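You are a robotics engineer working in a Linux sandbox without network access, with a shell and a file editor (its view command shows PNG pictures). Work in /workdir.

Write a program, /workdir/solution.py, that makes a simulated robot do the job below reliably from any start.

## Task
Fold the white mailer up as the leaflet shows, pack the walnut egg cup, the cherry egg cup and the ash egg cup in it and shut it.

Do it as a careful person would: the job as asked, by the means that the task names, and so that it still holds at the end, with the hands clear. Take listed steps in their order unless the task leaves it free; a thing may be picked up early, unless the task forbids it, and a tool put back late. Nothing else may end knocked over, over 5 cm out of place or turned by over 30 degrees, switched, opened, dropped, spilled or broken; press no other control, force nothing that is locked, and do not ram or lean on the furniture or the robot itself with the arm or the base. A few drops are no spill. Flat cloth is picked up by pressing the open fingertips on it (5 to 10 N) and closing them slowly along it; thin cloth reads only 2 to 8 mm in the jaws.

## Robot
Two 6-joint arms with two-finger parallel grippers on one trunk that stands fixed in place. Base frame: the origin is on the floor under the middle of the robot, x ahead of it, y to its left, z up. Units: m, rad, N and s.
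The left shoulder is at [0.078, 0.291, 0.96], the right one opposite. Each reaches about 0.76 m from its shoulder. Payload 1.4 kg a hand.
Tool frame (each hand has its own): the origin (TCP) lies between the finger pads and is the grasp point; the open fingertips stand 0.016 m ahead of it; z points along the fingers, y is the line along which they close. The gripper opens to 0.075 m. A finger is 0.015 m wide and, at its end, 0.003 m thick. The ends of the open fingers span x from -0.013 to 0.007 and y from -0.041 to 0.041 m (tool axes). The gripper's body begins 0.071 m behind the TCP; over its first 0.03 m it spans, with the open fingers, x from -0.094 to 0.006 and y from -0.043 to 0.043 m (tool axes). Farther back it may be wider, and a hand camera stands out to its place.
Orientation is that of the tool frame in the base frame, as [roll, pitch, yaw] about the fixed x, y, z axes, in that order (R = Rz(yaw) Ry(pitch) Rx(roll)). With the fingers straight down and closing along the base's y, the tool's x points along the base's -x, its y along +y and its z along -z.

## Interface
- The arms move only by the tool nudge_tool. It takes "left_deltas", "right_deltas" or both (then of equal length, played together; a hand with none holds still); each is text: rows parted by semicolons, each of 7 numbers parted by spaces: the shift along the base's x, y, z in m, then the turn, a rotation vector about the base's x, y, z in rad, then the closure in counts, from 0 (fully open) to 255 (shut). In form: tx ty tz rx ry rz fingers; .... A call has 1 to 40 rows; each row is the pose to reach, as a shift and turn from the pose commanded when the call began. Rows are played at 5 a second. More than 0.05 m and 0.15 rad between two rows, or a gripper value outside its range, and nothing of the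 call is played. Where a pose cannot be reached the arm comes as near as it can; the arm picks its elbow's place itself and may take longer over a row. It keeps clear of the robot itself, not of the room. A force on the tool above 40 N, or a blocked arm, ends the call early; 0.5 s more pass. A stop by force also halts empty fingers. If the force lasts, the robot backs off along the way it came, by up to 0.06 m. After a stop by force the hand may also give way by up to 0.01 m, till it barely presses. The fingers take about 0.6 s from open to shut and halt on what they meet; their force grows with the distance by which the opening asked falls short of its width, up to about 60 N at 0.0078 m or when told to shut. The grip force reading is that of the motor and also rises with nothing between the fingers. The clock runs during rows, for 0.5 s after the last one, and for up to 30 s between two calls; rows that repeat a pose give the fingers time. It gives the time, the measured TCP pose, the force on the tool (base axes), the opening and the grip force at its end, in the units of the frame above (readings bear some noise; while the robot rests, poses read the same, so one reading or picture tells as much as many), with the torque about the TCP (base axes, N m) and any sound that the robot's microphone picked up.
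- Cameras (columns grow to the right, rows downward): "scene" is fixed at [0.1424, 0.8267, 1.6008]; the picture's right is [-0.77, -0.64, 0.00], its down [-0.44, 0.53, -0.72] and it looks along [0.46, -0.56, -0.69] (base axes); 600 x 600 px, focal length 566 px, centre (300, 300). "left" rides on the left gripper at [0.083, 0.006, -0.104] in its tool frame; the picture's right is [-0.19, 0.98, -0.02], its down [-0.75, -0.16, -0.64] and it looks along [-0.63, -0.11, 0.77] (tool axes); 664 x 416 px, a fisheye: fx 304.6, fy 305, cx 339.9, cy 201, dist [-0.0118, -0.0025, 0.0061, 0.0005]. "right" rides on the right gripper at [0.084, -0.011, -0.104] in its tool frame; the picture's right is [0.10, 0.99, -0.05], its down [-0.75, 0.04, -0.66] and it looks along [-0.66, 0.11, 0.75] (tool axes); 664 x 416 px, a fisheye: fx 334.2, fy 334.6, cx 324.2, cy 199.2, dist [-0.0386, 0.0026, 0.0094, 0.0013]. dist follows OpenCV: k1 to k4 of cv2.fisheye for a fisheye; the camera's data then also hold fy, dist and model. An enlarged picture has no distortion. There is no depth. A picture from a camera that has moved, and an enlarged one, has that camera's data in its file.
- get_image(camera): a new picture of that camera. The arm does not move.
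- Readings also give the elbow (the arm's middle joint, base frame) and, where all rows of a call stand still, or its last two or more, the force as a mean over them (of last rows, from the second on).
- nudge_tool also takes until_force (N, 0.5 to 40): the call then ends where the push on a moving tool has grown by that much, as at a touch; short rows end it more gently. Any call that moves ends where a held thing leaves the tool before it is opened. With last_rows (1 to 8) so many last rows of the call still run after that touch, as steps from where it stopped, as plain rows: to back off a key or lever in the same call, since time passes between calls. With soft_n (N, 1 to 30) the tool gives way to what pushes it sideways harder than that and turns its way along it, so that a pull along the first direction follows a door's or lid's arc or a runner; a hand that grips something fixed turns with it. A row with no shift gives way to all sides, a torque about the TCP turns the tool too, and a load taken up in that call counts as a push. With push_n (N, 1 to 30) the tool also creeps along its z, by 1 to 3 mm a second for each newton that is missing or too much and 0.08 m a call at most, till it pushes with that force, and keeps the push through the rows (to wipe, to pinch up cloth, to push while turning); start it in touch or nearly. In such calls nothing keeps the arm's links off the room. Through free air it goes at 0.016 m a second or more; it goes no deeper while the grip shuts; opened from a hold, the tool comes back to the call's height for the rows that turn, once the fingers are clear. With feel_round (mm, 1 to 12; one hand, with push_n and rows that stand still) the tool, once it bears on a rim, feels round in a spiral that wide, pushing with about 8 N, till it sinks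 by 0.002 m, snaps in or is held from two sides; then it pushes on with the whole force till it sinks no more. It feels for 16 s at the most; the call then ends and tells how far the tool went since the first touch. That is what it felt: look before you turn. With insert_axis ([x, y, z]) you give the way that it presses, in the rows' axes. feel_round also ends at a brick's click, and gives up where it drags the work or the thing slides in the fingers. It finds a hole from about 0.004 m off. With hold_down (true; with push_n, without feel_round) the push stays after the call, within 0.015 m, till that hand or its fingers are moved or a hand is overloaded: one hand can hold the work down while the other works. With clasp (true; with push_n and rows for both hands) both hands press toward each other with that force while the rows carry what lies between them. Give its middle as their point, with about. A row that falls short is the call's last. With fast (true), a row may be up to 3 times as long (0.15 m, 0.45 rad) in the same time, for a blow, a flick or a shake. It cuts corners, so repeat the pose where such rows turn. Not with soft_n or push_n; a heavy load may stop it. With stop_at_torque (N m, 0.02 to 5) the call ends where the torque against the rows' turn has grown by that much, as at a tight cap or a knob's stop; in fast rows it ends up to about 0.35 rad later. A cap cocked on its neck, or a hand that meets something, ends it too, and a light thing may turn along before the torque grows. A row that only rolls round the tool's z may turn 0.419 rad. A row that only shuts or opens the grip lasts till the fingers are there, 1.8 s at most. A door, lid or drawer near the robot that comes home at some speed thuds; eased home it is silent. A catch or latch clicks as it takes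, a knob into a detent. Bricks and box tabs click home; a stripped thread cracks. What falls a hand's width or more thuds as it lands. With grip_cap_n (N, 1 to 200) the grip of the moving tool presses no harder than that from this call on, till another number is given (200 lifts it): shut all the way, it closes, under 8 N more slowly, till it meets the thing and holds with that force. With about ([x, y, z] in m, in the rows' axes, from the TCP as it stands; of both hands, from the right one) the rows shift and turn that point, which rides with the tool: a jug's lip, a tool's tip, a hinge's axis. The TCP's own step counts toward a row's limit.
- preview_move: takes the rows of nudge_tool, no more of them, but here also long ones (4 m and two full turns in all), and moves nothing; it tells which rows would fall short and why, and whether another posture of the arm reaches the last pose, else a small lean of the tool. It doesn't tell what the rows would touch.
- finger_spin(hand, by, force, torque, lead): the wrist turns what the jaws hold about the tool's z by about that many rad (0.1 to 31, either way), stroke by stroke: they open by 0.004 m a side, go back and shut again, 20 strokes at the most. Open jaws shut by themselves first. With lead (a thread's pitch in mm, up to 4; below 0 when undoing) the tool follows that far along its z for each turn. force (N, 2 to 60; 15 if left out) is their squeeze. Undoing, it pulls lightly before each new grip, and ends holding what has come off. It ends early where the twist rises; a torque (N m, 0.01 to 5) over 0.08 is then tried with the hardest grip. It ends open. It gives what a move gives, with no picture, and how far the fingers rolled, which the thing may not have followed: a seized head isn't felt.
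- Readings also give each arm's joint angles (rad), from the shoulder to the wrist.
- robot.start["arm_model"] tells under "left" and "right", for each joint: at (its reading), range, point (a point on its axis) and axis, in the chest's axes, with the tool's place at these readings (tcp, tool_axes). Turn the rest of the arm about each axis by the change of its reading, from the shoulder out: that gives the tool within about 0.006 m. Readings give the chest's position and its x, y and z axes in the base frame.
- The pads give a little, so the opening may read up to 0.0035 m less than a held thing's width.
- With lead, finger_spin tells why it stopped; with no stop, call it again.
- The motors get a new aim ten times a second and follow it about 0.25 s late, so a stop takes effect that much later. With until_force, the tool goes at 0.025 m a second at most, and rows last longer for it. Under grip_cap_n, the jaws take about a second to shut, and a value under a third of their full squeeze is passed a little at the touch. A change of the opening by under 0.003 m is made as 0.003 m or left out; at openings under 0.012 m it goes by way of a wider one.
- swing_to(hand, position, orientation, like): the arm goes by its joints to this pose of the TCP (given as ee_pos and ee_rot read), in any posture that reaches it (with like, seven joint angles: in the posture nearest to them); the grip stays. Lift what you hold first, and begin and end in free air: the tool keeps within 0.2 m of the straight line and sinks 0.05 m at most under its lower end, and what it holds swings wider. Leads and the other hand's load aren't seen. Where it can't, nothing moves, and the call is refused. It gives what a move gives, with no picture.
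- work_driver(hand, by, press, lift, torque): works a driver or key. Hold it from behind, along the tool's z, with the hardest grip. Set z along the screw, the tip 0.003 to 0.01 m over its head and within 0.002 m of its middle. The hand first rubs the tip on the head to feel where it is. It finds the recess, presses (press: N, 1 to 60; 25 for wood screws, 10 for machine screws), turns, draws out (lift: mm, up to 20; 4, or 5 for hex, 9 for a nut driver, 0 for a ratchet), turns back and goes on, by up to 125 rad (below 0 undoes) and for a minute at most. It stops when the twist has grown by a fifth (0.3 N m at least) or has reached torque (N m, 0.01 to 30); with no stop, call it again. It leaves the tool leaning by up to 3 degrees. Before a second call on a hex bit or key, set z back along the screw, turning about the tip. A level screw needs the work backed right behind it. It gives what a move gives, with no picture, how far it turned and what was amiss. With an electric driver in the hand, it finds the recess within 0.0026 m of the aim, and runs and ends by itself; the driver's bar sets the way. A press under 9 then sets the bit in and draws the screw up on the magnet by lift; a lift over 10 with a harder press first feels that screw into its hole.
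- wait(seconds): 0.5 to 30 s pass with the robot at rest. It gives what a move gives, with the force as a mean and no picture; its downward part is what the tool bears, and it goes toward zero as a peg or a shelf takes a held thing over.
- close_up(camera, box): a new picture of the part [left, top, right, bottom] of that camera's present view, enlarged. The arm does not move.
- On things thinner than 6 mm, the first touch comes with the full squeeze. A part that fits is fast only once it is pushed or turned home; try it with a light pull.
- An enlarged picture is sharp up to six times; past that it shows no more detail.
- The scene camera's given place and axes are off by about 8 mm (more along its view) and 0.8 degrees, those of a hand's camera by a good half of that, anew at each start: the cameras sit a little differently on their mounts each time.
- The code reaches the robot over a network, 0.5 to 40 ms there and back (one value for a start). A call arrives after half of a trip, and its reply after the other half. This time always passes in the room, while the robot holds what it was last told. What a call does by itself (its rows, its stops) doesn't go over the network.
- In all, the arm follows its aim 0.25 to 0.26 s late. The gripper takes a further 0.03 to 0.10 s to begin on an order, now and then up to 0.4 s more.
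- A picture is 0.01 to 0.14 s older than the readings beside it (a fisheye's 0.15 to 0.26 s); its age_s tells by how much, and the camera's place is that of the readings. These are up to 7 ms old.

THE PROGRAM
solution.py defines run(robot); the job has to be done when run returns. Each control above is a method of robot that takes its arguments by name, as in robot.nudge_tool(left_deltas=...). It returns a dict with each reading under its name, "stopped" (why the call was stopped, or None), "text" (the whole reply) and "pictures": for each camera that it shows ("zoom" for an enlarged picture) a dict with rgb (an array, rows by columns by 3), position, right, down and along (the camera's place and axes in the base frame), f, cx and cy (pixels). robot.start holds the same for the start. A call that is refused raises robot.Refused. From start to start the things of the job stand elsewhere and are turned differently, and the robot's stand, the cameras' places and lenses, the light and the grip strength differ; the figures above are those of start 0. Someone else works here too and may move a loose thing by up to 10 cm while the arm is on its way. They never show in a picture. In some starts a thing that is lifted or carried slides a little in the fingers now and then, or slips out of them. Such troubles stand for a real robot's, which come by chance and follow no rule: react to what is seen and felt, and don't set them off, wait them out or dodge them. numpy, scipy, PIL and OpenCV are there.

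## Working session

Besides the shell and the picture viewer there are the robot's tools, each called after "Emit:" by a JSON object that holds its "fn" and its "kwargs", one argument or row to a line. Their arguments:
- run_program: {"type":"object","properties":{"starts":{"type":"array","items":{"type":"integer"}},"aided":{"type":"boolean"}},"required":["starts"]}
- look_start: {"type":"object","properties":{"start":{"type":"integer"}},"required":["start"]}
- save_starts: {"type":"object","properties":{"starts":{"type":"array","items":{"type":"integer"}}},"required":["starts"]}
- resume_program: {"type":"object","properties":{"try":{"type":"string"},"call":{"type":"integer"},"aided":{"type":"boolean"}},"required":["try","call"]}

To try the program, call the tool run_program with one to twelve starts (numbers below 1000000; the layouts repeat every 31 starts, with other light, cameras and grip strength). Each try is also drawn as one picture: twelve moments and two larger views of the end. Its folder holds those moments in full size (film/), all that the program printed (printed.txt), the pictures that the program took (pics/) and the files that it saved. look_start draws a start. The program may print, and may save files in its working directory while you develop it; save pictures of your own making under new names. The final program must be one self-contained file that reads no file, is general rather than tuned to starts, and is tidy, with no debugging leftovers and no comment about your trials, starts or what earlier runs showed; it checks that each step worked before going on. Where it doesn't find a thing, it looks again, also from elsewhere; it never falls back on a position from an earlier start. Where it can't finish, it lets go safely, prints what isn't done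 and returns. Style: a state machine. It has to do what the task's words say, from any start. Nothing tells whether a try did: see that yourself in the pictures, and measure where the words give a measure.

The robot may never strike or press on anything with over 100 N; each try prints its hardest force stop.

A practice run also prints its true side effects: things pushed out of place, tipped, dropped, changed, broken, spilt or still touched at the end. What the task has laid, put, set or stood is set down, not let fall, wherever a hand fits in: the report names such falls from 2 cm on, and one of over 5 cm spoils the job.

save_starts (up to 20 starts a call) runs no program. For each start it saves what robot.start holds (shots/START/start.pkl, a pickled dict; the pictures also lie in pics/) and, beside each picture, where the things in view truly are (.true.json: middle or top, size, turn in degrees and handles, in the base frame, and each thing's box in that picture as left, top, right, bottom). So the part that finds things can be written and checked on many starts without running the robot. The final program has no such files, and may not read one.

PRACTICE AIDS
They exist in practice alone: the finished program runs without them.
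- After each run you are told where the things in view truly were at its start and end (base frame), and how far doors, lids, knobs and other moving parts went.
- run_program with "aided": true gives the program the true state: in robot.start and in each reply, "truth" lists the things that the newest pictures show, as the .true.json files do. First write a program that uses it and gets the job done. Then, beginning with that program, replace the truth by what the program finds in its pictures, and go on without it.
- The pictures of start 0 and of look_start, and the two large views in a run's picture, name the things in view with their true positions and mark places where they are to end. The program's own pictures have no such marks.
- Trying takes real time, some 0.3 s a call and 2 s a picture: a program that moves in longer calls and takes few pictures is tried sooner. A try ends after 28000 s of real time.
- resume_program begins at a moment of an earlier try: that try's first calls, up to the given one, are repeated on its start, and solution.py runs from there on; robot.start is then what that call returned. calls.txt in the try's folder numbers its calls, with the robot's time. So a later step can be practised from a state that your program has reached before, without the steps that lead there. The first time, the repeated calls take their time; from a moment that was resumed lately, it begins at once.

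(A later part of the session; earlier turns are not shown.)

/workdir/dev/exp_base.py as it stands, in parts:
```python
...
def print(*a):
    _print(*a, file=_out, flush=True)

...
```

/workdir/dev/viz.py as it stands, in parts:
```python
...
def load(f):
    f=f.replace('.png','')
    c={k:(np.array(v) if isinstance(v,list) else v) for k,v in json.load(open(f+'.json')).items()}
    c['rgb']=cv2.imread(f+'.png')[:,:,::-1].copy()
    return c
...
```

```bash
cd /workdir && cat src/40_view.py; cat dev/dry.py; cat dev/dry_more.py 2>/dev/null; cat dev/lib.py; cat last.sh; ls dev tmp/old6
```

```text
# ---------------------------------------------------------------- pictures

class View:
    """A picture with its camera (axes: right, down, along) and the balls that may hide things from it."""

    def __init__(self, picture):
        self.rgb = np.asarray(picture["rgb"], np.float32)
        self.soft = cv2.GaussianBlur(self.rgb, (0, 0), 0.6)
        self.pale = self.soft @ np.float32([0, 0.3, 0.7])
        turned = Rotation.from_matrix(np.column_stack([picture[k] for k in ("right", "down", "along")])).as_matrix()
        self.given = pose(np.array(picture["position"]) * 1000, turned)
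        self.camera = self.given
        self.focal = np.array([picture["f"], picture.get("fy") or picture["f"]])
        self.centre = np.array([picture["cx"], picture["cy"]]) - 0.5
        self.lens = picture["dist"] if picture.get("model") == "fisheye" else None
        self.balls = np.zeros((0, 4))

    def put(self, camera, balls):
        self.camera = camera
        balls = np.vstack([balls, SHOULDERS])
        self.balls = balls[np.linalg.norm(balls[:, :3] - camera[:3, 3], axis=1) > 60] + [0, 0, 0, 5]

    def bend(self, angle):
        return angle * (1 + sum(k * angle ** (2 * i + 2) for i, k in enumerate(self.lens)))

    def project(self, points):
        d = apply(invert(self.camera), points)
        if self.lens is None:
            return self.centre + self.focal * d[..., :2] / np.maximum(d[..., 2:], 1)
        off = np.maximum(np.linalg.norm(d[..., :2], axis=-1, keepdims=True), 1e-9)
        return self.centre + self.focal * d[..., :2] / off * self.bend(np.minimum(np.arctan2(off, d[..., 2:]), 1.4))

    def rays(self, pixels):
        d = (np.asarray(pixels, float) - self.centre) / self.focal
        off = np.maximum(np.linalg.norm(d, axis=-1, keepdims=True), 1e-9)
        angle = np.arctan(off)
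        if self.lens is not None:
            angle = off
            for _ in range(6):
                angle = angle + 0.8 * (off - self.bend(np.minimum(angle, 1.4)))
        return np.concatenate([d / off * np.sin(angle), np.cos(angle)], -1) @ self.camera[:3, :3].T

    def sample(self, picture, pixels):
        if not pixels.size:
            return np.zeros(pixels.shape[:-1] + picture.shape[2:])
        flat = pixels.reshape(-1, pixels.shape[-2], 2).astype(np.float32)
        values = cv2.remap(picture, flat[..., 0], flat[..., 1], cv2.INTER_LINEAR, borderMode=cv2.BORDER_REPLICATE)
        return values.reshape(pixels.shape[:-1] + picture.shape[2:])

    def shows(self, points):
        """Which points lie in the picture and not behind the robot."""
        pixels = self.project(points)
        inside = ((pixels > 3) & (pixels < np.array(self.rgb.shape[1::-1]) - 4)).all(-1)
        if self.lens is not None:
            inside &= np.linalg.norm(pixels - self.centre, axis=-1) < 0.47 * self.rgb.shape[1]
        sight, balls = points - self.camera[:3, 3], self.balls[:, :3] - self.camera[:3, 3]
        if self.camera[2, 3] > PLATFORM[1]:
            share = np.maximum(PLATFORM[1] - points[..., 2], 0) / np.maximum(-sight[..., 2], 1)
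            inside &= (points[..., 0] - share * sight[..., 0] > PLATFORM[0]) | (points[..., 1] - share * sight[..., 1] > 550)
        along = unit(sight) @ balls.T
        hidden = ((balls ** 2).sum(1) - along ** 2 < self.balls[:, 3] ** 2) & (along > 0)
        return inside & ~(hidden & (along < np.linalg.norm(sight, axis=-1)[..., None] + 5)).any(-1)


def find_fingertip(view, point):
    """The pixel of a dark fingertip's end, near where point should show against something pale; or None."""
    x, y = np.round(view.project(point)).astype(int) - 36
    patch = cv2.resize(view.pale[y:y + 80, x:x + 72], None, fx=4, fy=4, interpolation=cv2.INTER_CUBIC)
    dark, pale = np.percentile(patch, [2, 70])
    parts, count = ndimage.label(ndimage.binary_opening(patch < (dark + pale) / 2, iterations=3))
    sizes = [(parts == k).sum() * (parts[-4] == k).any() for k in range(1, count + 1)]
    if pale < 1.6 * dark or not any(sizes):
        return None
    rows, columns = np.nonzero(parts == 1 + np.argmax(sizes))
    end = np.array([columns[rows < rows.min() + 4].mean() + 0.5, rows.min()])
    return end / 4 - 0.5 + (x, y) if rows.min() > 8 else None


class Outline:
    """The mailer's edges that a view should show as a step in colour or shade."""

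    def __init__(self, view, mailer, chosen=None):
        placed, eye = mailer.placements(), view.camera[:3, 3]
        index = np.flatnonzero(np.ones(len(EDGE_PANEL)) if chosen is None else chosen[EDGE_PANEL])
        panel = EDGE_PANEL[index]
        turns = placed[panel, :3, :3]
        point = place(placed, panel, EDGE_POINT[index])
        out, normal = np.einsum("nij,nj->ni", turns, EDGE_OUT[index]), turns[:, :, 2]
        along = np.cross(normal, out)
        sight, far = unit(point - eye), np.linalg.norm(point - eye, axis=1)
        facing = -(sight * normal).sum(1)
        aside = unit(np.cross(sight, along))
        aside *= np.sign((aside * out).sum(1))[:, None]
        within = cast(placed, eye, unit(point - 1.2 * aside - eye)).min(0)
        beyond = cast(placed, eye, unit(point + 2 * aside - eye))
        face, next_face = normal * np.sign(facing)[:, None], placed[beyond.argmin(0), :3, 2]
        next_face *= -np.sign((sight * next_face).sum(1))[:, None]
        free, shaded = np.isinf(beyond.min(0)), (face * next_face).sum(1) < 0.8
        overlap = EDGE_CUT[index] & (shaded | ((sight * out).sum(1) < -0.25)) & (beyond.min(0) > far - 3)
        ridge = ~EDGE_CUT[index] & shaded & ((next_face * out).sum(1) > 0)
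        keep = (np.abs(facing) > 0.12) & (np.abs(within - far) < 2 + 1.3 / np.maximum(np.abs(facing), 0.12))
        keep &= free | overlap | ridge
        keep[keep] = view.shows(point[keep])
        self.index, self.panel, self.free, self.aside = index[keep], panel[keep], free[keep], aside[keep]
        rim = np.where(EDGE_CUT[index, None], face, np.where(free[:, None], aside, face + out))
        self.point = (point + rim * CARD / 2)[keep]
        self.pixel = view.project(self.point)
        self.slope = np.stack([view.project(self.point + 0.1 * a) - self.pixel for a in np.eye(3)], -1) * 10
        run = unit(np.einsum("nij,nj->ni", self.slope, along[keep]))
        across = run[:, ::-1] * (1, -1)
        self.across = across * np.sign((across * np.einsum("nij,nj->ni", self.slope, aside[keep])).sum(1))[:, None]
        self.view = view

    def drops(self, reach):
        """How steeply the picture changes across each edge, from -reach to reach pixels off it."""
        offsets = np.arange(-reach - 4, reach + 2)
        line = self.view.sample(self.view.soft, self.pixel[:, None] + offsets[:, None] * self.across[:, None])
        drop = (line[:, 3:-2] - line[:, 5:]) / (ndimage.maximum_filter1d(line, 9, axis=1)[:, 4:-1] + 25)
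        darker, browner = drop @ [0, 0.3, 0.7], drop @ [-1, 0, 1]
        return np.maximum(darker, -0.6 * darker) + self.free[:, None] * np.clip(1.5 * browner, -0.05, 1)

    def measure(self, reach):
        """For each edge, the distance to the likeliest step in the picture, and that step's clearness (0 to 1)."""
        drop = self.drops(reach + 1)
        offsets = np.arange(-reach, reach + 1)
        peak = (drop[:, 1:-1] >= drop[:, :-2]) & (drop[:, 1:-1] >= drop[:, 2:])
        best = np.argmax(np.minimum(drop[:, 1:-1], 0.25) * peak * np.exp(-(offsets / reach) ** 2), 1)
        a, b, c = (drop[np.arange(len(best)), best + k] for k in range(3))
        fine = np.clip((a - c) / np.minimum(2 * (a - 2 * b + c), -1e-6), -0.5, 0.5)
        return offsets[best] + fine, np.clip((b - 0.03) / 0.06, 0, 1) * peak[np.arange(len(best)), best]

    def found(self, slack=1.5):
        """How surely each edge is there (0 to 1)."""
        off, clear = self.measure(int(2 * slack))
        return clear * np.exp(-(off / slack) ** 2 / 2)

    def evidence(self, slack=1.5):
        return float((self.found(slack) - np.where(self.free, 0.45, 0.3)).sum())


class Fit:
    """Fits a camera's correction (a twist about pivot) and the crease angles to the edges in one view."""

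    def __init__(self, view, mailer, pivot, spread, doubt):
        self.view, self.mailer, self.pivot, self.spread = view, mailer, pivot, spread
        self.first_camera = view.camera
        self.first_angles = np.array(list(mailer.angles.values()))
        self.doubt = doubt
        self.step = np.zeros(6)
        self.cover = np.diag(np.r_[np.zeros(6), np.radians(list(doubt.values())) ** 2])
        self.cover[:6, :6] = spread
        self.prior = np.linalg.inv(self.cover)

    def set_step(self, step):
        self.step = step
        self.view.camera = twist(self.pivot, step) @ self.first_camera

    def jacobian(self, edges):
        """How far the correction and each crease move the edges across the picture."""
        pull = np.einsum("ni,nij->nj", edges.across, edges.slope)
        columns = [-pull, -np.cross(edges.point - self.pivot, pull)]
        for name, placed in zip(NAMES[1:], self.mailer.placements()[1:]):
            arm = np.cross(edges.point - apply(placed, PANELS[name].at), pull)
            columns.append(arm @ placed[:3, :3] @ PANELS[name].axis * CARRIED[name][edges.panel])
        return np.column_stack(columns)

    def refine(self, reaches, chosen=None):
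        for reach in reaches:
            edges = Outline(self.view, self.mailer, chosen)
            off, clear = edges.measure(reach)
            jacobian = self.jacobian(edges)
            state = np.r_[self.step, np.radians(list(self.mailer.angles.values()) - self.first_angles)]
            change = np.zeros(len(state))
            for k in range(5):
                scale = max(0.9, reach / (1.5 + k))
                weight = clear / (1 + ((off - jacobian @ change) / scale) ** 2) ** 2 / (2 * scale ** 2)
                self.cover = np.linalg.inv(jacobian.T @ (jacobian * weight[:, None]) + self.prior)
                change = self.cover @ (jacobian.T @ (weight * off) - self.prior @ state)
            state += change
            self.set_step(state[:6])
            self.mailer = self.mailer.folded(dict(zip(NAMES[1:], self.first_angles + np.degrees(state[6:]))))

    def guesses(self, chosen):
        """Camera corrections, drawn from the prior, under which the card's outline encloses something pale."""
        edges = Outline(self.view, self.mailer, chosen)
        pick = np.flatnonzero(edges.free)[::max(1, edges.free.sum() // 70)]
        if len(pick) < 10:
            return []
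        probes = np.vstack([edges.point[pick] + s * edges.aside[pick] for s in (-9, 9)]) - self.pivot
        smooth = cv2.GaussianBlur(np.log(self.view.rgb + 40) @ np.float32([-1, 0, 1.5]), (0, 0), 3)
        random, root = np.random.default_rng(0), np.linalg.cholesky(self.spread)

        def best(draws, count):
            steps = draws @ root.T
            points = (probes - steps[:, None, :3]) @ Rotation.from_rotvec(steps[:, 3:]).as_matrix() + self.pivot
            pale = self.view.sample(smooth, self.view.project(points))
            score = np.clip(pale[:, :len(pick)] - pale[:, len(pick):], -0.3, 0.3).mean(1)
            return draws[np.argsort(0.002 * (draws ** 2).sum(1) - score)[:count]]

        draws = best(random.normal(size=(3000, 6)), 40)
        for width, count in ((0.4, 30), (0.2, 20), (0.1, 4)):
            draws = best(np.repeat(draws, 30, 0) + width * random.normal(size=(30 * len(draws), 6)), count)
        return list(draws @ root.T)

    def find_camera(self, chosen):
        mailer, results = self.mailer, []

        def attempt(step):
            self.mailer = mailer
            self.set_step(step)
            self.refine((18, 12, 7, 4, 3), chosen)
            edges = Outline(self.view, self.mailer, chosen)
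            results.append((edges.evidence() - self.step @ self.prior[:6, :6] @ self.step / 2, self.step, self.mailer))
            return edges.evidence() > max(35, 0.4 * len(edges.index))

        if not attempt(np.zeros(6)):
            self.mailer = mailer
            self.set_step(np.zeros(6))
            any(attempt(step) for step in self.guesses(chosen))
        _, step, self.mailer = max(results, key=lambda result: result[0])
        self.set_step(step)

    def scan(self, name, chosen, width):
        """The likeliest angle of one crease within width of the expected one, and how much better it fits."""
        middle, doubt = self.first_angles[NAMES.index(name) - 1], self.doubt[name]

        def score(angle):
            found = Outline(self.view, self.mailer.folded({name: angle}), chosen).found(2)
            return (found - 0.25).sum() - 2.5 * np.log1p(((angle - middle) / doubt) ** 2 / 2)

        angles = np.arange(max(middle - width, -70 if name == "lid" else -10), min(middle + width, 140),
                           1.0 if name in ("back", "lid") else 2.0)
        best, angle = max((score(a), a) for a in [middle, *angles])
        return angle, best - score(self.mailer.angles[name])

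    def repair(self):
        """Looks farther for panels whose edges are missing."""
        before = self.judge(), self.mailer, self.step, self.cover
        for number, name in enumerate(NAMES[1:], 6):
            chosen = CARRIED[name] & ~(CARRIED["lid"] & (name == "back"))
            edges = Outline(self.view, self.mailer, chosen)
            missing = (edges.found() < 0.5).sum()
            if missing > 4 + 0.15 * len(edges.index) and not name.endswith("top"):
                angle, gain = self.scan(name, chosen, 32)
                if gain > 3:
                    surprise = np.radians(angle - self.first_angles[number - 6])
                    self.prior[number, number] = 1 / (1 / self.prior[number, number] + surprise ** 2)
                    self.mailer = self.mailer.folded({name: angle})
        self.refine((5, 3, 3))
        if self.judge() < before[0]:
            _, self.mailer, step, self.cover = before
            self.set_step(step)

    def judge(self):
        edges = Outline(self.view, self.mailer)
        self.found, self.panel, self.evidence = edges.found(), edges.panel, edges.evidence()
        return self.evidence

    def solve(self):
        open_creases = [name for name in NAMES[1:] if self.doubt[name] > 6]

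        def settled():
            return ~np.any([np.zeros(len(NAMES), bool)] + [CARRIED[name] for name in open_creases], 0)

        self.find_camera(settled())
        while open_creases:
            name = open_creases.pop(0)
            self.mailer = self.mailer.folded({name: self.scan(name, settled() | CARRIED[name], 2.5 * self.doubt[name])[0]})
            self.refine((5, 3), settled())
        self.repair()
        return self.judge() > max(20, 0.26 * len(self.found))


"""kinematic dry run of solution.py (debug build): python3 dev/dry.py [start|-] [chars]"""
import os, sys, pickle, base64, zlib, json
START = sys.argv[1] if len(sys.argv) > 1 else '-'
os.makedirs('/tmp/dry' + START, exist_ok=True); os.chdir('/tmp/dry' + START)
__name__ = '<run_path>'
exec(compile(open('/workdir/solution.py').read(), '/workdir/solution.py', 'exec'))
class Fake:
    class Refused(Exception): pass
    def __init__(s):
        if RESUME:
            g = thaw(Job, None, pickle.loads(zlib.decompress(base64.b64decode(RESUME[1])))); s.a = g.arms; s.p = g.first_pictures; s.start = s.reply()
        else:
            s.start = pickle.load(open(f'/workdir/shots/{START}/start.pkl', 'rb')); s.a = {n: Arm(s.start, n) for n in SIDES}
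            s.p = {c: {**p, "rgb": np.zeros_like(p["rgb"])} for c, p in s.start["pictures"].items()}
    def reply(s):
        r = dict(text="", stopped=None, pictures={**s.p, "zoom": s.p["scene"]})
        for n, a in s.a.items():
            t = a.nominal.forward(a.q)[0]
            r.update({n + "_ee_pos": t[:3, 3] / 1000, n + "_ee_rot": Rotation.from_matrix(t[:3, :3]).as_euler("xyz"), n + "_joint angles": np.insert(a.q, 2, 0), n + "_opening": max(a.gap, 1) / 1000, n + "_contact_force": np.zeros(3), n + "_grasp_force": 0})
        return r
    def nudge_tool(s, **k):
        for n, a in s.a.items():
            if n + "_deltas" in k: a.q, a.gap = G.arms[n].aim, G.arms[n].gap
        return s.reply()
    def __getattr__(s, n): return lambda **k: s.reply()
_exp = experiment
def experiment(g):
    global G; G = g; _exp(g)
_solve = Fit.solve
def solve(f):
    if f.view.rgb.max() > 0: return _solve(f)
    o = Outline(f.view, f.mailer); f.found, f.panel = np.ones(len(o.index)), o.panel; f.cover = f.cover * 0.02
    return len(o.index) > 25
Fit.solve = solve
find_fingertip = lambda view, p: view.project(p)
_bench = Bench.__init__
Bench.__init__ = lambda b, views, *a: _bench(b, [v for v in views if v.rgb.max() > 0], *a)
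ang = zoom = peek = overlay = lambda *a, **k: ""
DRY = True
if os.path.exists('/workdir/dev/dry_more.py'): exec(open('/workdir/dev/dry_more.py').read())
run(Fake()); print(open('out.txt').read()[-int(sys.argv[2] if len(sys.argv) > 2 else 1200):]); os.system('rm -f v*.pkl')
"""offline access to the modules in src/"""
import sys, json, pickle, glob, os, re
open('/tmp/all_src.py', 'w').write("".join(open(_f).read() for _f in sorted(glob.glob('/workdir/src/*.py'))))
exec(compile(open('/tmp/all_src.py').read(), '/tmp/all_src.py', 'exec'))
np.set_printoptions(precision=2, suppress=True, linewidth=200)
def picture(f):
    f = f.replace('.png', '')
    c = json.load(open(f + '.json'))
    c['rgb'] = cv2.imread(f + '.png')[:, :, ::-1].copy()
    return c
def reading(r, s): return pose(np.array(r[s + '_ee_pos']) * 1000, Rotation.from_euler('xyz', r[s + '_ee_rot']).as_matrix())
def draw(view, mailer, scale=1, reach=3):
    im = cv2.resize(view.rgb[:, :, ::-1].astype(np.uint8), None, fx=scale, fy=scale, interpolation=cv2.INTER_CUBIC)
    o = Outline(view, mailer)
    if len(o.index):
        d, w = o.measure(reach)
        for p, dd, ww in zip(o.pixel, d, w):
            cv2.circle(im, tuple(np.round(((p + .5) * scale - .5) * 8).astype(int)), 8, (0, 200, 0) if ww > .5 and abs(dd) < 1.5 else (0, 0, 255), -1, cv2.LINE_AA, 3)
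    return im
def grid(ims, cols, out='/workdir/tmp/m.png'):
    h = max(i.shape[0] for i in ims); w = max(i.shape[1] for i in ims)
    rows = -(-len(ims) // cols)
    m = np.zeros((rows * h, cols * w, 3), np.uint8)
    for k, i in enumerate(ims):
        m[k // cols * h:k // cols * h + i.shape[0], k % cols * w:k % cols * w + i.shape[1]] = i
    cv2.imwrite(out, m)
def load_state(f):
    src = open('/workdir/dev/dbg.py').read(); ns = globals()
    exec(src[src.index('def thaw('):src.index('def mark(')], ns)
    d = pickle.load(open(f, 'rb'))
    return ns['thaw'](Job, None, d.get('state', d))
LONG = {"front": "front wall", "back": "back wall", "lid": "lid", "tuck": "tuck flap"}
for _s in SIDES: LONG.update({_s + " front ear": _s + " front ear", _s + " back ear": _s + " back ear", _s + " outer": _s + " outer wall", _s + " top": _s + " wall top", _s + " inner": _s + " inner wall", _s + " wing": _s + " lid wing"})
def short(n): return n if " " not in n else "".join(w[0] for w in n.split())
def unpack(d):
    v = View.__new__(View); v.__dict__.update(d); v.rgb = v.rgb.astype(np.float32)
    v.soft = cv2.GaussianBlur(v.rgb, (0, 0), 0.6); v.pale = cv2.GaussianBlur(0.7 * v.rgb[..., 2] + 0.3 * v.rgb[..., 1], (0, 0), 0.6); return v
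def case(f):
    d = pickle.load(open(f, 'rb')); g = load_state(f)
    true = {n: d['truth'][LONG[n]]['now'] for n in NAMES[1:] if LONG[n] in d['truth'] and d['age'][LONG[n]] <= 1}
    return g, d['camera'], unpack(d['view']), true, d['truth'].get('white mailer')
def label(im, t): cv2.putText(im, t, (4, 14), 0, 0.5, (0, 255, 255), 1, cv2.LINE_AA); return im
#!/bin/bash
ls -d /workdir/runs/* | sort -V | tail -${1:-1}
dev:
dbg.py
dry.py
e1.py
e2.py
e3.py
e4.py
e5.py
e6.py
exp_base.py
kin.py
lib.py
viz.py
x1.py
x2.py
x3.py
x4.py
x5.py
x6.py
x7.py
x8.py
y1.py

tmp/old6:
10_geom.py
20_chain.py
30_mailer.py
40_view.py
45_bench.py
50_rig.py
60_hands.py
70_job.py
75_flaps.py
```

```bash
cd /workdir && wc -c dev/x[2-8].py tmp/old6/7*.py tmp/old6/60*; grep -n "def " tmp/old6/60_hands.py tmp/old6/70_job.py tmp/old6/75_flaps.py | cut -c1-150
```

```text
 1718 dev/x2.py
 2320 dev/x3.py
 1001 dev/x4.py
  491 dev/x5.py
 1337 dev/x6.py
  545 dev/x7.py
  621 dev/x8.py
 2070 tmp/old6/70_job.py
 6358 tmp/old6/75_flaps.py
13323 tmp/old6/60_hands.py
29784 total
tmp/old6/60_hands.py:7:def leaning(toward, degrees, camera):
tmp/old6/60_hands.py:12:def attitude(side, toward, lean, camera):
tmp/old6/60_hands.py:18:def tip_at(point, r, tip=TIP):
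tmp/old6/60_hands.py:22:def withdrawn(key, distance):
tmp/old6/60_hands.py:26:def moving(crease):
tmp/old6/60_hands.py:30:def backed(mailer, name, spot, r, finger=0):
tmp/old6/60_hands.py:40:def caged(mailer, name, spot, r, slack=0.0):
tmp/old6/60_hands.py:54:    def rate(self, side, keys, option=None):
tmp/old6/60_hands.py:71:    def plans(self, side, motion, options, others=None, count=1):
tmp/old6/60_hands.py:83:    def park(self, side):
tmp/old6/60_hands.py:88:    def vantage(self, side, target, worth, ranges=(190, 330), count=25):
tmp/old6/60_hands.py:112:    def pressing(self, side, spot, toward, lean, camera):
tmp/old6/60_hands.py:121:    def clamping(self, side, name, angles, spot, heading, flip, down):
tmp/old6/60_hands.py:126:    def hold(self, side, brace, plan):
tmp/old6/60_hands.py:136:    def let_go(self, side):
tmp/old6/60_hands.py:143:    def team(self, side, motion, options, brace, holds):
tmp/old6/60_hands.py:150:            def holding(*option):
tmp/old6/60_hands.py:172:    def alone(self, side, motion, options):
tmp/old6/60_hands.py:185:    def follow(self, side, keys):
tmp/old6/60_hands.py:188:    def dragging(self, frames, spot, roll, tilt):
tmp/old6/60_hands.py:197:    def drag(self, side, frames, spots):
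tmp/old6/60_hands.py:212:    def forking(self, x, toward, tilt, lean, goal):
tmp/old6/60_hands.py:218:        def key(angle, push=0.0, off=(0, 0, 0), pace=4):
tmp/old6/60_hands.py:228:    def pinching(self, side, name, states, spot, heading, flip):
tmp/old6/60_hands.py:240:    def unpinch(self, side, reach=45):
tmp/old6/60_hands.py:244:    def sweeping(self, crease, spot, angles, first, last):
tmp/old6/70_job.py:5:    def calibrate_mount(self, side):
tmp/old6/70_job.py:10:        def worth(view, q):
tmp/old6/70_job.py:28:    def calibrate(self, side):
tmp/old6/70_job.py:33:        def worth(view, q):
tmp/old6/75_flaps.py:3:    def twist_flap(self, side, name, path, spot, headings):
tmp/old6/75_flaps.py:5:        def twisting(heading):
tmp/old6/75_flaps.py:19:    def squeeze_wing(self, side, goal):
tmp/old6/75_flaps.py:22:        def squeezing(heading, lean, flip):
tmp/old6/75_flaps.py:39:    def shutting(self, side, tilt, flip, lean, caught):
tmp/old6/75_flaps.py:43:        def hand(turned):
tmp/old6/75_flaps.py:61:    def gripping(self, foot, roll, lean, gap):
tmp/old6/75_flaps.py:67:    def slide(self, side, frame):
tmp/old6/75_flaps.py:74:    def carry_plan(self, side, foot, spots):
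tmp/old6/75_flaps.py:86:    def move_cup(self, side, index, spots):
```

```bash
cd /workdir && sed -n '188,211p;240,243p' tmp/old6/60_hands.py; sed -n '12,18p;30,38p;67,110p' tmp/old6/75_flaps.py; for i in 2 3 4 6 8; do echo "--- x$i"; cat dev/x$i.py; done; sed -n '/^def experiment/,$p' $(ls -d runs/028*)/*.py 2>/dev/null | grep -v ^RESUME | cut -c1-220 | head -50; ls $(ls -d runs/028*) | head -20
```

```text
    def dragging(self, frames, spot, roll, tilt):
        """Both open fingertips press on the card and slide it through the frames."""
        toward = turn(Z, roll) @ X
        grip = tip_at([*spot, CARD], leaning(toward, tilt, toward), TIP + X * 6 * np.sign(tilt))
        start = self.mailer.frame @ grip
        ways = [Way(shifted(start, Z * 60), OPEN, pace=25), Way(shifted(start, Z * 8), OPEN, pace=15), Way(start, OPEN, pace=4)]
        return [Key(way, self.mailer, ()) for way in ways] + \
            [Key(Way(frame @ grip, OPEN, -9 * Z), Mailer(frame, self.mailer.angles), ()) for frame in [self.mailer.frame, *frames]]

    def drag(self, side, frames, spots):
        arm = self.arms[side]
        options = [(spot, roll, tilt) for tilt in (0, 20, -20) for spot in spots for roll in range(0, 360, 30)]
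        keys = self.dragging(frames, *self.alone(side, lambda *option: self.dragging(frames, *option), options))
        self.follow(side, keys[:4])
        grip = invert(self.mailer.frame) @ arm.tool()
        self.follow(side, keys[4:])
        for _ in range(2):
            lag = difference(frames[-1] @ grip, arm.tool()) * [1, 1, 0, 0, 0, 1]
            if np.linalg.norm(lag[:3]) > 3 or abs(lag[5]) > 0.02:
                self.move(side, Way(moved(arm.aimed(), lag), OPEN, -9 * Z))
        self.rests_at(arm.tool() @ invert(grip), 8, 4)
        self.move(side, Way(arm.tool(), OPEN, -9 * Z), Way(arm.tool(), OPEN), Way(shifted(arm.tool(), Z * 15), OPEN),
                  Way(shifted(arm.tool(), Z * 90), OPEN, pace=20))

    def unpinch(self, side, reach=45):
        tool = self.arms[side].tool()
        self.move(side, Way(tool), Way(tool, 14), Way(tool, 30), Way(tool @ pose(-reach * Z), 30))

        tell(self, "twisted " + ang(self, name, "lid"), side)
        self.robot.wait(seconds=5)
        self.follow(side, keys[-1:])
        self.unpinch(side)
        self.expect({"lid": path[-1][0], name: path[-1][1]}, 10)
        tell(self, "rest " + ang(self, name, "lid"), side)

        keys = squeezing(*self.team(side, squeezing, options, self.clamping, self.TRAY_HOLDS))
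        for i, j in ((0, 4), (4, 5), (5, 6)):
            self.follow(side, keys[i:j]); tell(self, ang(self, name, "lid"), side)
        zoom(self)
        self.robot.wait(seconds=10)
        self.follow(side, keys[6:])
        self.expect({name: 0.6 * goal}, 10)
        tell(self, "rest " + ang(self, name, "lid"), side)

    def slide(self, side, frame):
        """The hand that holds the mailer slides it to another place."""
        arm, push = self.arms[side], self.arms[side].push
        grip = invert(self.mailer.frame) @ arm.aimed()
        self.move(side, Way(arm.aimed()), Way(frame @ grip, pace=10), Way(frame @ grip, force=push))
        self.rests_at(frame, 6, 3)

    def carry_plan(self, side, foot, spots):
        """How to take up a cup and set it down on one of the spots, leaning the hand the same at both."""
        best, rolls = None, sorted(range(0, 360, 15), key=lambda roll: abs(roll - 180))
        for lean in (12, 24, 36, 0, 48):
            take = self.plans(side, self.gripping, [(foot, roll, lean, OPEN) for roll in rolls])
            put = take and self.plans(side, self.gripping, [(spot, roll, lean, 56) for spot in spots for roll in rolls])
            if put and (best is None or min(take[0].margin, put[0].margin) > best[0]):
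                best = min(take[0].margin, put[0].margin), take[0], put[0]
            if best and best[0] > 5:
                break
        return best

    def move_cup(self, side, index, spots):
        arm, foot = self.arms[side], self.cups.pop(index)
        _, take, put = self.carry_plan(side, foot, spots)
        self.travel(side, take.q, OPEN)
        self.settle(side)
        self.look(side)
        keys = self.gripping(foot, *take.option[1:])
        self.follow(side, keys)
        self.move(side, Way(keys[-1].way.pose))
        self.move(side, Way(keys[0].way.pose))
        arm.laden = True
        tell(self, "lifted", side)
        self.travel(side, put.q, 0)
        self.settle(side)
        spot = apply(invert(self.mailer.frame), put.option[0])
        self.locate(side)
        spot = apply(self.mailer.frame, spot)
        keys = self.gripping(spot, *put.option[1:3], 0)
        self.move(side, *(key.way for key in keys), Way(keys[-1].way.pose, force=-2 * Z))
        tell(self, "down", side)
        tool, gap = arm.tool(), arm.opening + 14
        self.move(side, Way(tool), Way(tool, gap), Way(tool, gap), Way(tool @ pose(-20 * Z), gap), Way(keys[0].way.pose, gap))
        arm.laden = False
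        self.cups.insert(index, spot)

--- x2
VERBOSE = False
def trial(g, side, tilt, lean, gap, steps, spot=(-202.3, 0), out=-X, way=-1, names=("left outer wall", "left wall top", "left inner wall")):
    along = way * np.cross(out, Z)
    r = turn(np.cross(Z, out), lean) @ leaning(along, tilt, along)
    corner = TIP + [6 * np.sign(tilt), gap / 2 * np.sign(r[:, 1] @ out), 0]; edge = np.array([*spot, 0.]); a = g.arms[side]
    W = lambda p, f, pace=4: Way(g.mailer.frame @ tip_at(p, r, corner), gap, g.mailer.frame[:3, :3] @ (f + 0 * Z), pace)
    def at():
        p = apply(invert(g.mailer.frame) @ a.tool(), corner) - edge; return f"({-p@out:.1f},{p[2]:.1f},F{(g.mailer.frame[:3,:3].T@a.force)@out:.0f})"
    g.move(side, W(edge + 15 * out + 20 * Z, 0, 15)); g.settle(side); _fit(g, side, g.view(side))
    s = f"tilt {tilt} lean {lean} gap {gap}: "
    for d, h, down, push in steps:
        g.move(side, W(edge - d * out + h * Z, -push * out - down * Z))
        if h != 8: s += at() + "/".join(f"{g.robot.truth[n]['now']:.1f}" for n in names) + " "
    say(s)
    g.move(side, W(edge + 14 * Z, 0), W(edge + 12 * out + 20 * Z, 0, 10))

def experiment(g):
    motion = lambda *o: g.prising("back", (-128.6, 185), -X, 10, *o)
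    o = g.team("left", motion, [(-1, 25, 7)], [(40, 30)])
    for push in (3, 5):
        steps = [(-6, 8, 0, 0), (-6, 1, 2, 0), (0, 1, 1, 2), (0, 1, 1, push), (0, 1, 0, push), (0, 4, 0, push), (0, 7, 0, push), (0, 12, 0, push), (0, 18, 0, push)]
        trial(g, "left", 25, 8, 40, steps, (-128.6, 190), names=("back wall", "left lid wing"))
        trial(g, "left", 35, 8, 40, steps, (-79, 250), names=("back wall", "left lid wing"))
        trial(g, "left", 10, 8, 40, steps, (-143, 85), names=("back wall", "left back ear"))
--- x3
CHEAT = True
def experiment(g):
    side, other = "left", "right"; s = SIGN[side]; a = g.arms[side]; ROLL = 11
    N = [side + " outer", side + " top", side + " inner"]
    def T(tag): say(g.robot.n, tag + f" o={a.opening:.1f} grip={g.robot.last[side + '_grasp_force']} " + " ".join(f"{g.robot.truth.get(LONG[n], dict(now=0))['now']:.1f}" for n in N), apply(invert(g.mailer.frame) @ a.tool(), TIP), a.force)
    g.unpinch(side); cheat(g); g.belief.loosen(8, 3); g.look(side)
    def W(w, z, lean, gap, f=(0,0), tilt=20):
        r = turn(Y, s * lean) @ attitude(side, 90, tilt, 90)
        corner = TIP + [6, -gap / 2 * np.sign(r[0, 1]) * s, 0]
        return Way(g.mailer.frame @ tip_at([s * w, -5, z], r, corner), gap, g.mailer.frame[:3, :3] @ [s * f[0], 0, f[1]], 5)
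    held = g.mailer.frame @ tip_at([-s * 88.4, 0, 22], attitude(other, 90, 20, 90))
    g.move(other, Way(held, 24), Way(held, 0), Way(held, 0, -4 * Z)); grip = invert(g.mailer.frame) @ held
    P = [(235,80,55,0),(222,30,55,0),(183,32,55,0),(174,42,55,0),(158,60,45,10),(128,90,30,48),(88,96,30,48,(-.5,0)),(60,83,30,52,(-1,-1)),(48,57,30,54,(0,-1.5)),(59,29,15,36,(0,-1.5)),(70,18,0,23,(0,-2)),(73,6,0,21,(0,-2))]
    mo = lambda: [Key(W(*p), g.mailer, NAMES) for p in P]
    say(why(g, side, mo(), g.arms[other].balls()))
    p = g.plans(side, mo, [()], g.arms[other].balls())[0]
    g.travel(side, p.q, 0); g.settle(side); g.belief.loosen(3, 2); g.look(side); k = mo()
    g.follow(side, k[:2])
    g.move(other, Way(g.mailer.rolled(side, ROLL).frame @ grip)); tell(g, "rolled", other)
    g.follow(side, k[2:4]); T("under")
    g.move(other, Way(g.mailer.frame @ grip), Way(g.mailer.frame @ grip, 0, -8 * Z)); T("down"); mark(g, "scooped")
    for i in (4, 7, 9, 11): g.follow(side, k[i:{4: 7, 7: 9, 9: 11, 11: 12}[i]]); T("wipe")
    t = a.tool(); mark(g, "rolled")
    for gap in (12, 8.5):
        g.move(side, *[Way(t, gap)] * 4); T(str(gap))
    g.move(side, *[Way(t, 0)] * 8, grip_cap_n=5); T("cap5")
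    t = a.tool(); p = apply(t, TIP)
    for d in (-4, -8, -12, 0):
        g.move(side, Way(about(p, turn(g.mailer.frame[:3, 1], s * d)) @ t, 0, -3 * Z)); T(f"tilt {d}")
    g.move(side, Way(t, 24), Way(t @ pose(-80 * Z), 24), grip_cap_n=200); T("24"); g.unpinch(other, 60); tell(g, ang(g, "front", "back", "lid")); zoom(g); mark(g, "x")
--- x4
CHEAT = True
def experiment(g):
    side, other = "left", "right"; s = SIGN[side]; a = g.arms[side]
    N = [side + " outer", side + " top", side + " inner"]
    def T(tag): say(g.robot.n, tag + " " + " ".join(f"{g.robot.truth.get(LONG[n], dict(now=0))['now']:.1f}" for n in N), apply(invert(g.mailer.frame) @ a.tool(), TIP), a.force)
    g.expect(dict(zip(N, (90, 84, 95))), 1); g.park(other)
    def W(w, z, f=0):
        r = turn(Y, s * 45) @ attitude(side, 90, 15, 90)
        corner = np.array([0, -20 * np.sign(r[0, 1]) * s, 3])
        return Way(g.mailer.frame @ tip_at([s * w, 0, z], r, corner), 40, g.mailer.frame[:3, :3] @ [s * .35 * f, 0, -f], 6)
    mo = lambda: [Key(W(86, z), g.mailer, N) for z in (95, 57)]
    g.alone(side, mo, [()]); g.belief.loosen(6, 2); g.look(side)
    g.move(side, W(86, 57)); T("touch")
    for f in (3, 6, 9, 12, 16, 22):
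        g.move(side, W(86, 57, f)); T(f"{f} N")
    g.move(side, W(86, 57), W(86, 95)); T("off"); g.park(side); zoom(g); mark(g, "tray")
--- x6
CHEAT = True
VERBOSE = False
def experiment(g):
    g.slide("left", pose([400, 10, g.mailer.frame[2, 3]], turn(Z, -90)))
    g.twist_flap("right", "tuck", [(0,20),(-25,60),(-45,95),(-60,115),(-33,62)], (25, 252), (225, 240, 255))
    g.park("left"); g.locate("right"); mark(g, "tuck")
    g.cups = [np.array([x - 5, y, 742.6]) for x, y in ((390, -217), (310, -228), (436, -306))]
    for i, u in enumerate((-46, 0, 46)):
        g.move_cup("right", i, [apply(g.mailer.frame, [u, v, CARD]) for v in (0, 8, -8)]); g.locate("right")
        say([(n[:3], t["centre"], t["tilt"]) for n, t in g.robot.truth.items() if n.endswith("cup") and "centre" in t])
    zoom(g); mark(g, "packed")
    side = "left"; g.cups = []
    keys = g.shutting(side, *g.alone(side, lambda *o: g.shutting(side, *o), [(t, f, l) for l in (8, 20) for t in (15, 30, 45) for f in (1, -1)]))
    mark(g, "ready")
    for i, j in ((0, 5), (5, 7), (7, 10), (10, 11), (11, 12), (12, 13), (13, 15), (15, 16)):
        g.follow(side, keys[i:j]); tell(g, ang(g, "lid", "tuck"), side)
        if j in (7, 11, 12): zoom(g, 130)
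    g.robot.wait(seconds=15); t = g.arms[side].tool()
    g.move(side, Way(t, OPEN), Way(shifted(t, 70 * Z), OPEN)); tell(g, ang(g, "lid", "tuck")); g.park(side); g.park("right"); g.robot.wait(seconds=10); zoom(g, 130); tell(g, ang(g, "lid", "tuck"))
--- x8
def experiment(g):
    g.note(g.robot.start); g.expect({"lid": 63, "tuck": 72}, 1); g.rests_at(pose([431, -1, 743], turn(Z, -88)), 3, 1)
    say(ang(g, "left wing", "right wing", "lid", "tuck", "back")); zoom(g, 130)
    s = "right"
    for n, (p, r) in enumerate((((150, -20, 110), attitude(s, 20, 35, 20)), ((90, -110, 90), attitude(s, 50, 35, 50)))):
        q = g.posture(s, g.mailer.frame @ tip_at(p, r))
        if q is not None:
            g.travel(s, q, OPEN); closeup(g, s, (0, 0, 60), 80, f"z9{n}")
    closeup(g, "left", (-70, 0, 50), 40, "z93"); say(ang(g, "left wing", "right wing", "lid", "tuck", "back"))
def experiment(g):
    m = g.mailer
    k2 = g.pinching("front",[g.mailer, g.mailer.rolled("left",12)],(45,-80),110,-1)
    def mo(v,h,w0,w1,w2): return g.pinching("left wing",[m.rolled("left",12).folded({'left wing':w0})]+[m.folded({"back":a,"lid":l,"left wing":np.interp(a,[20,60,105],[max(12,w0),w1,w2])}) for a, l in ((20,0),(55,-12),(8
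    p = g.plans("left", mo, [(190, -15, 15, 0, -15)])[0]; k = mo(*p.option)
    g.follow("left", k[:4])
    g.play({"right": g.arms["right"].rows([k2[3].way]), "left": g.arms["left"].rows([k[4].way])})
    g.unpinch("right")
    g.expect({"back": 20}, 5)
    held = g.plans("right", lambda *o: [Key(w, s.mailer, ()) for w in g.pressing("right", *o)[::3] for s in k[4::2]], g.press_options([(130, -20)]), p.swept)[0]
    g.hold("right", held)
    for kk in k[5:]:
        g.move("left", kk.way._replace(force=kk.mailer.placement("back")[:3, 2] * kk.mailer.angles["back"] / 50)); tell(g, "arc " + ang(g, "back", "lid"), "left")
    zoom(g); g.robot.wait(seconds=15)
    g.move("left", Way(m.folded({"back": 82, "lid": -15}).placement("left wing") @ invert(k[-1].mailer.placement("left wing")) @ k[-1].way.pose))
    g.unpinch("left", 60); say(ang(g, "back", "lid")); cheat(g)
    g.park("left"); g.let_go("right"); peek(g, "right")
    target = pose([385, 60, g.mailer.frame[2, 3]], turn(Z, -90))
    def mo2(u,h,f): return g.pinching("front",[g.mailer, Mailer(shifted(g.mailer.frame, 4 * Z), g.mailer.angles), Mailer(shifted(target, 4 * Z), g.mailer.angles), Mailer(target, g.mailer.angles)],(u,-80),h,f)
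    g.follow("right", mo2(*g.alone("right", mo2, [(u,h,f) for u in (45,) for h in (110,125,140,90) for f in (1,-1)])))
    g.rests_at(target, 4, 2); g.unpinch("right", 80); peek(g, "right")
    mark(g, "walls")
    for side in SIDES:
      for name, sv, a, b in (("front ear", -1, (30, 30, 85), (30, 30, 85)), ("back ear", 1, (25, 52, 118), (75, 40, 95))):
        name = side + " " + name; wall = name.split()[1]
        mo = lambda: g.sweeping(name, (130 * SIGN[side], sv * 76), np.linspace(-25, 155, 7), attitude(side, *a), attitude(side, *b))
        g.team(side, mo, [()], [(-70 * SIGN[side], 0), (-50 * SIGN[side], 0)]); g.look(side)
        keys = mo()
        for i in (2, 4, 6):
            g.follow(side, keys[i - 1:i + 1]); tell(g, ang(g, name, wall), side)
        g.robot.wait(seconds=10)
        g.follow(side, keys[:2:-1]); tell(g, "rest " + ang(g, name, wall), side); cheat(g)
      zoom(g)
    g.park("right"); g.let_go("left"); peek(g, "left")
calls.txt
film
film.png
out.txt
pics
printed.txt
solution.py
state_150.pkl
v142r.jpg
v142r.pkl
v150r.jpg
v150r.pkl
z135.jpg
z141.jpg
z149.jpg
```

```bash
cd /workdir && grep -h '!!' runs/0[2-5]*/out.txt | sed 's/[0-9.]\+/N/g' | sort | uniq -c | sort -rn | cut -c1-260 | head -20; grep -l 'left the tool' runs/*/out.txt; python3 - <<'E'
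import json,glob,collections
c=collections.Counter()
for f in glob.glob('shots/*/pics/*scene*.true.json'):
    d=json.load(open(f)); d=d if isinstance(d,list) else d.get('things',d)
    for t in d: c[t['name']]+=1
print({k:v for k,v in c.items() if 'white mailer ' not in k})
E
sed -n '/^def experiment/,$p' $(ls -d runs/051*)/solution.py | grep -v ^RESUME | cut -c1-250 | tail -22;  sed -n '/^def experiment/,$p' $(ls -d runs/025*)/solution.py | grep -v ^RESUME | cut -c1-250 | tail -16; cat $(ls -d runs/025*)/out.txt | cut -c1-200 | tail -14
```

```text
      9    !! N right hand out of reach, approached as far as the arm can: row N (row N: the arm would meet the other arm; short by N m and N rad)
      2    !! N heard: click, click
      1    !! N stopped in row N (right hand): the held thing left the tool; the commanded pose is now the measured one
      1    !! N stopped in row N (left hand): the held thing left the tool; the commanded pose is now the measured one
      1    !! N stopped in row N (left hand): the force on the tool passed its limit at N N (the readings are from after the stop); the commanded pose is now the measured one
      1    !! N left hand out of reach, approached as far as the arm can: row N (row N: the arm would meet the robot's body; short by N m and N rad)
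      1    !! N left hand out of reach, approached as far as the arm can: row N (row N: the arm would meet the other arm; short by N m and N rad)
      1    !! N N, N, N, N, N, N, N, N, N, N, N, N (row N: the arm would meet the robot's body; short by N m and N rad; no clear posture reaches the last pose from here)
      1    !! N , N, N, N, N, N, N, N, N, N, N, N (row N: the arm would meet the robot's body; short by N m and N rad; no clear posture reaches the last pose from here)
runs/013_start0/out.txt
runs/036_start13/out.txt
runs/043_start13/out.txt
{'white mailer': 16, 'walnut egg cup': 16, 'cherry egg cup': 16, 'ash egg cup': 16}
def experiment(g):
    side = "left"; keys = g.shutting(side, 45, 1, 8, 38); say(why(g, side, keys[10:]))
    for i, j in ((0, 5), (5, 11), (11, 12), (12, 13), (13, 15), (15, 16), (16, 17)):
        g.follow(side, keys[i:j]); tell(g, ang(g, "lid", "tuck"), side)
        if j == 5: g.park("right")
    g.robot.wait(seconds=15); t = g.arms[side].tool()
    g.move(side, Way(t, OPEN), Way(shifted(t, 90 * Z), OPEN)); tell(g, ang(g, "lid", "tuck")); g.park(side); g.robot.wait(seconds=10); zoom(g, 130); tell(g, ang(g, "lid", "tuck"))
def experiment(g):
    l = g.arms['left']; l.push = -17 * Z; l.lose_track(True)
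    motion = lambda lean, cam: g.sweeping("front", [(60, -100)], np.linspace(40, 170, 14), turn(X, 12) @ leaning(X, lean, X * cam), 0.2)
    o = g.team("right", motion, [(l, c) for l in (25, 35, 15) for c in (1, -1)], [(-50, 25), (-50, 40)])
    keys = motion(*o)
    a = g.arms["right"]
    for last, hold in ((6, 0), (6, 10), (8, 0), (10, 0), (10, 0), (10, 20), (12, 0), (13, 0)):
        g.follow(side := "right", keys[:last + 1]); s = f"max {ang(g):.1f} F={(g.mailer.frame[:3,:3].T @ a.force).round(1)}"
        if hold: g.robot.wait(seconds=hold); s += f" held {hold}s {ang(g):.1f}"
        g.follow(side, keys[last::-1]); s += f" -> {ang(g):.1f}"
        g.robot.wait(seconds=5); g.robot.get_image(camera="right"); say(s, f"-> {ang(g):.1f}")
    g.follow(side, keys); g.move(side, Way(keys[-1].way.pose, 0, -8 * Z)); say("pressed", ang(g)); zoom(g)
    g.follow(side, keys[::-1]); say(ang(g))
    for k in range(3): g.robot.wait(seconds=20); g.robot.get_image(camera="right"); say(ang(g))
    peek(g, "right")
max 92.2 F=[-0.3 -2.   0.1] held 10s 92.2 -> 53.0 -> 53.0
max 104.9 F=[ 0.9 -4.   1.2] -> 56.5 -> 56.5
max 115.4 F=[ 1.6 -5.   5.3] -> 62.0 -> 62.0
max 130.5 F=[-0.5 -4.   0.7] -> 68.4 -> 68.4
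max 132.2 F=[ 0.3 -2.2  1.7] held 20s 132.2 -> 78.5 -> 78.5
max 141.3 F=[ 1.8 -4.3  4.7] -> 81.3 -> 81.3
max 145.1 F=[ 1.2 -5.2  6.9] -> 83.7 -> 83.7
pressed 149.2
87.1
87.1
87.0
87.0
[101] look r 0.76x351 0.3s box=[346   6 746],-71,0 est=[340.3   6.  740.9],-70.6  front=87/87 lfe=-11/-11 rfe=-6/-6
=== MARK end call 101
```

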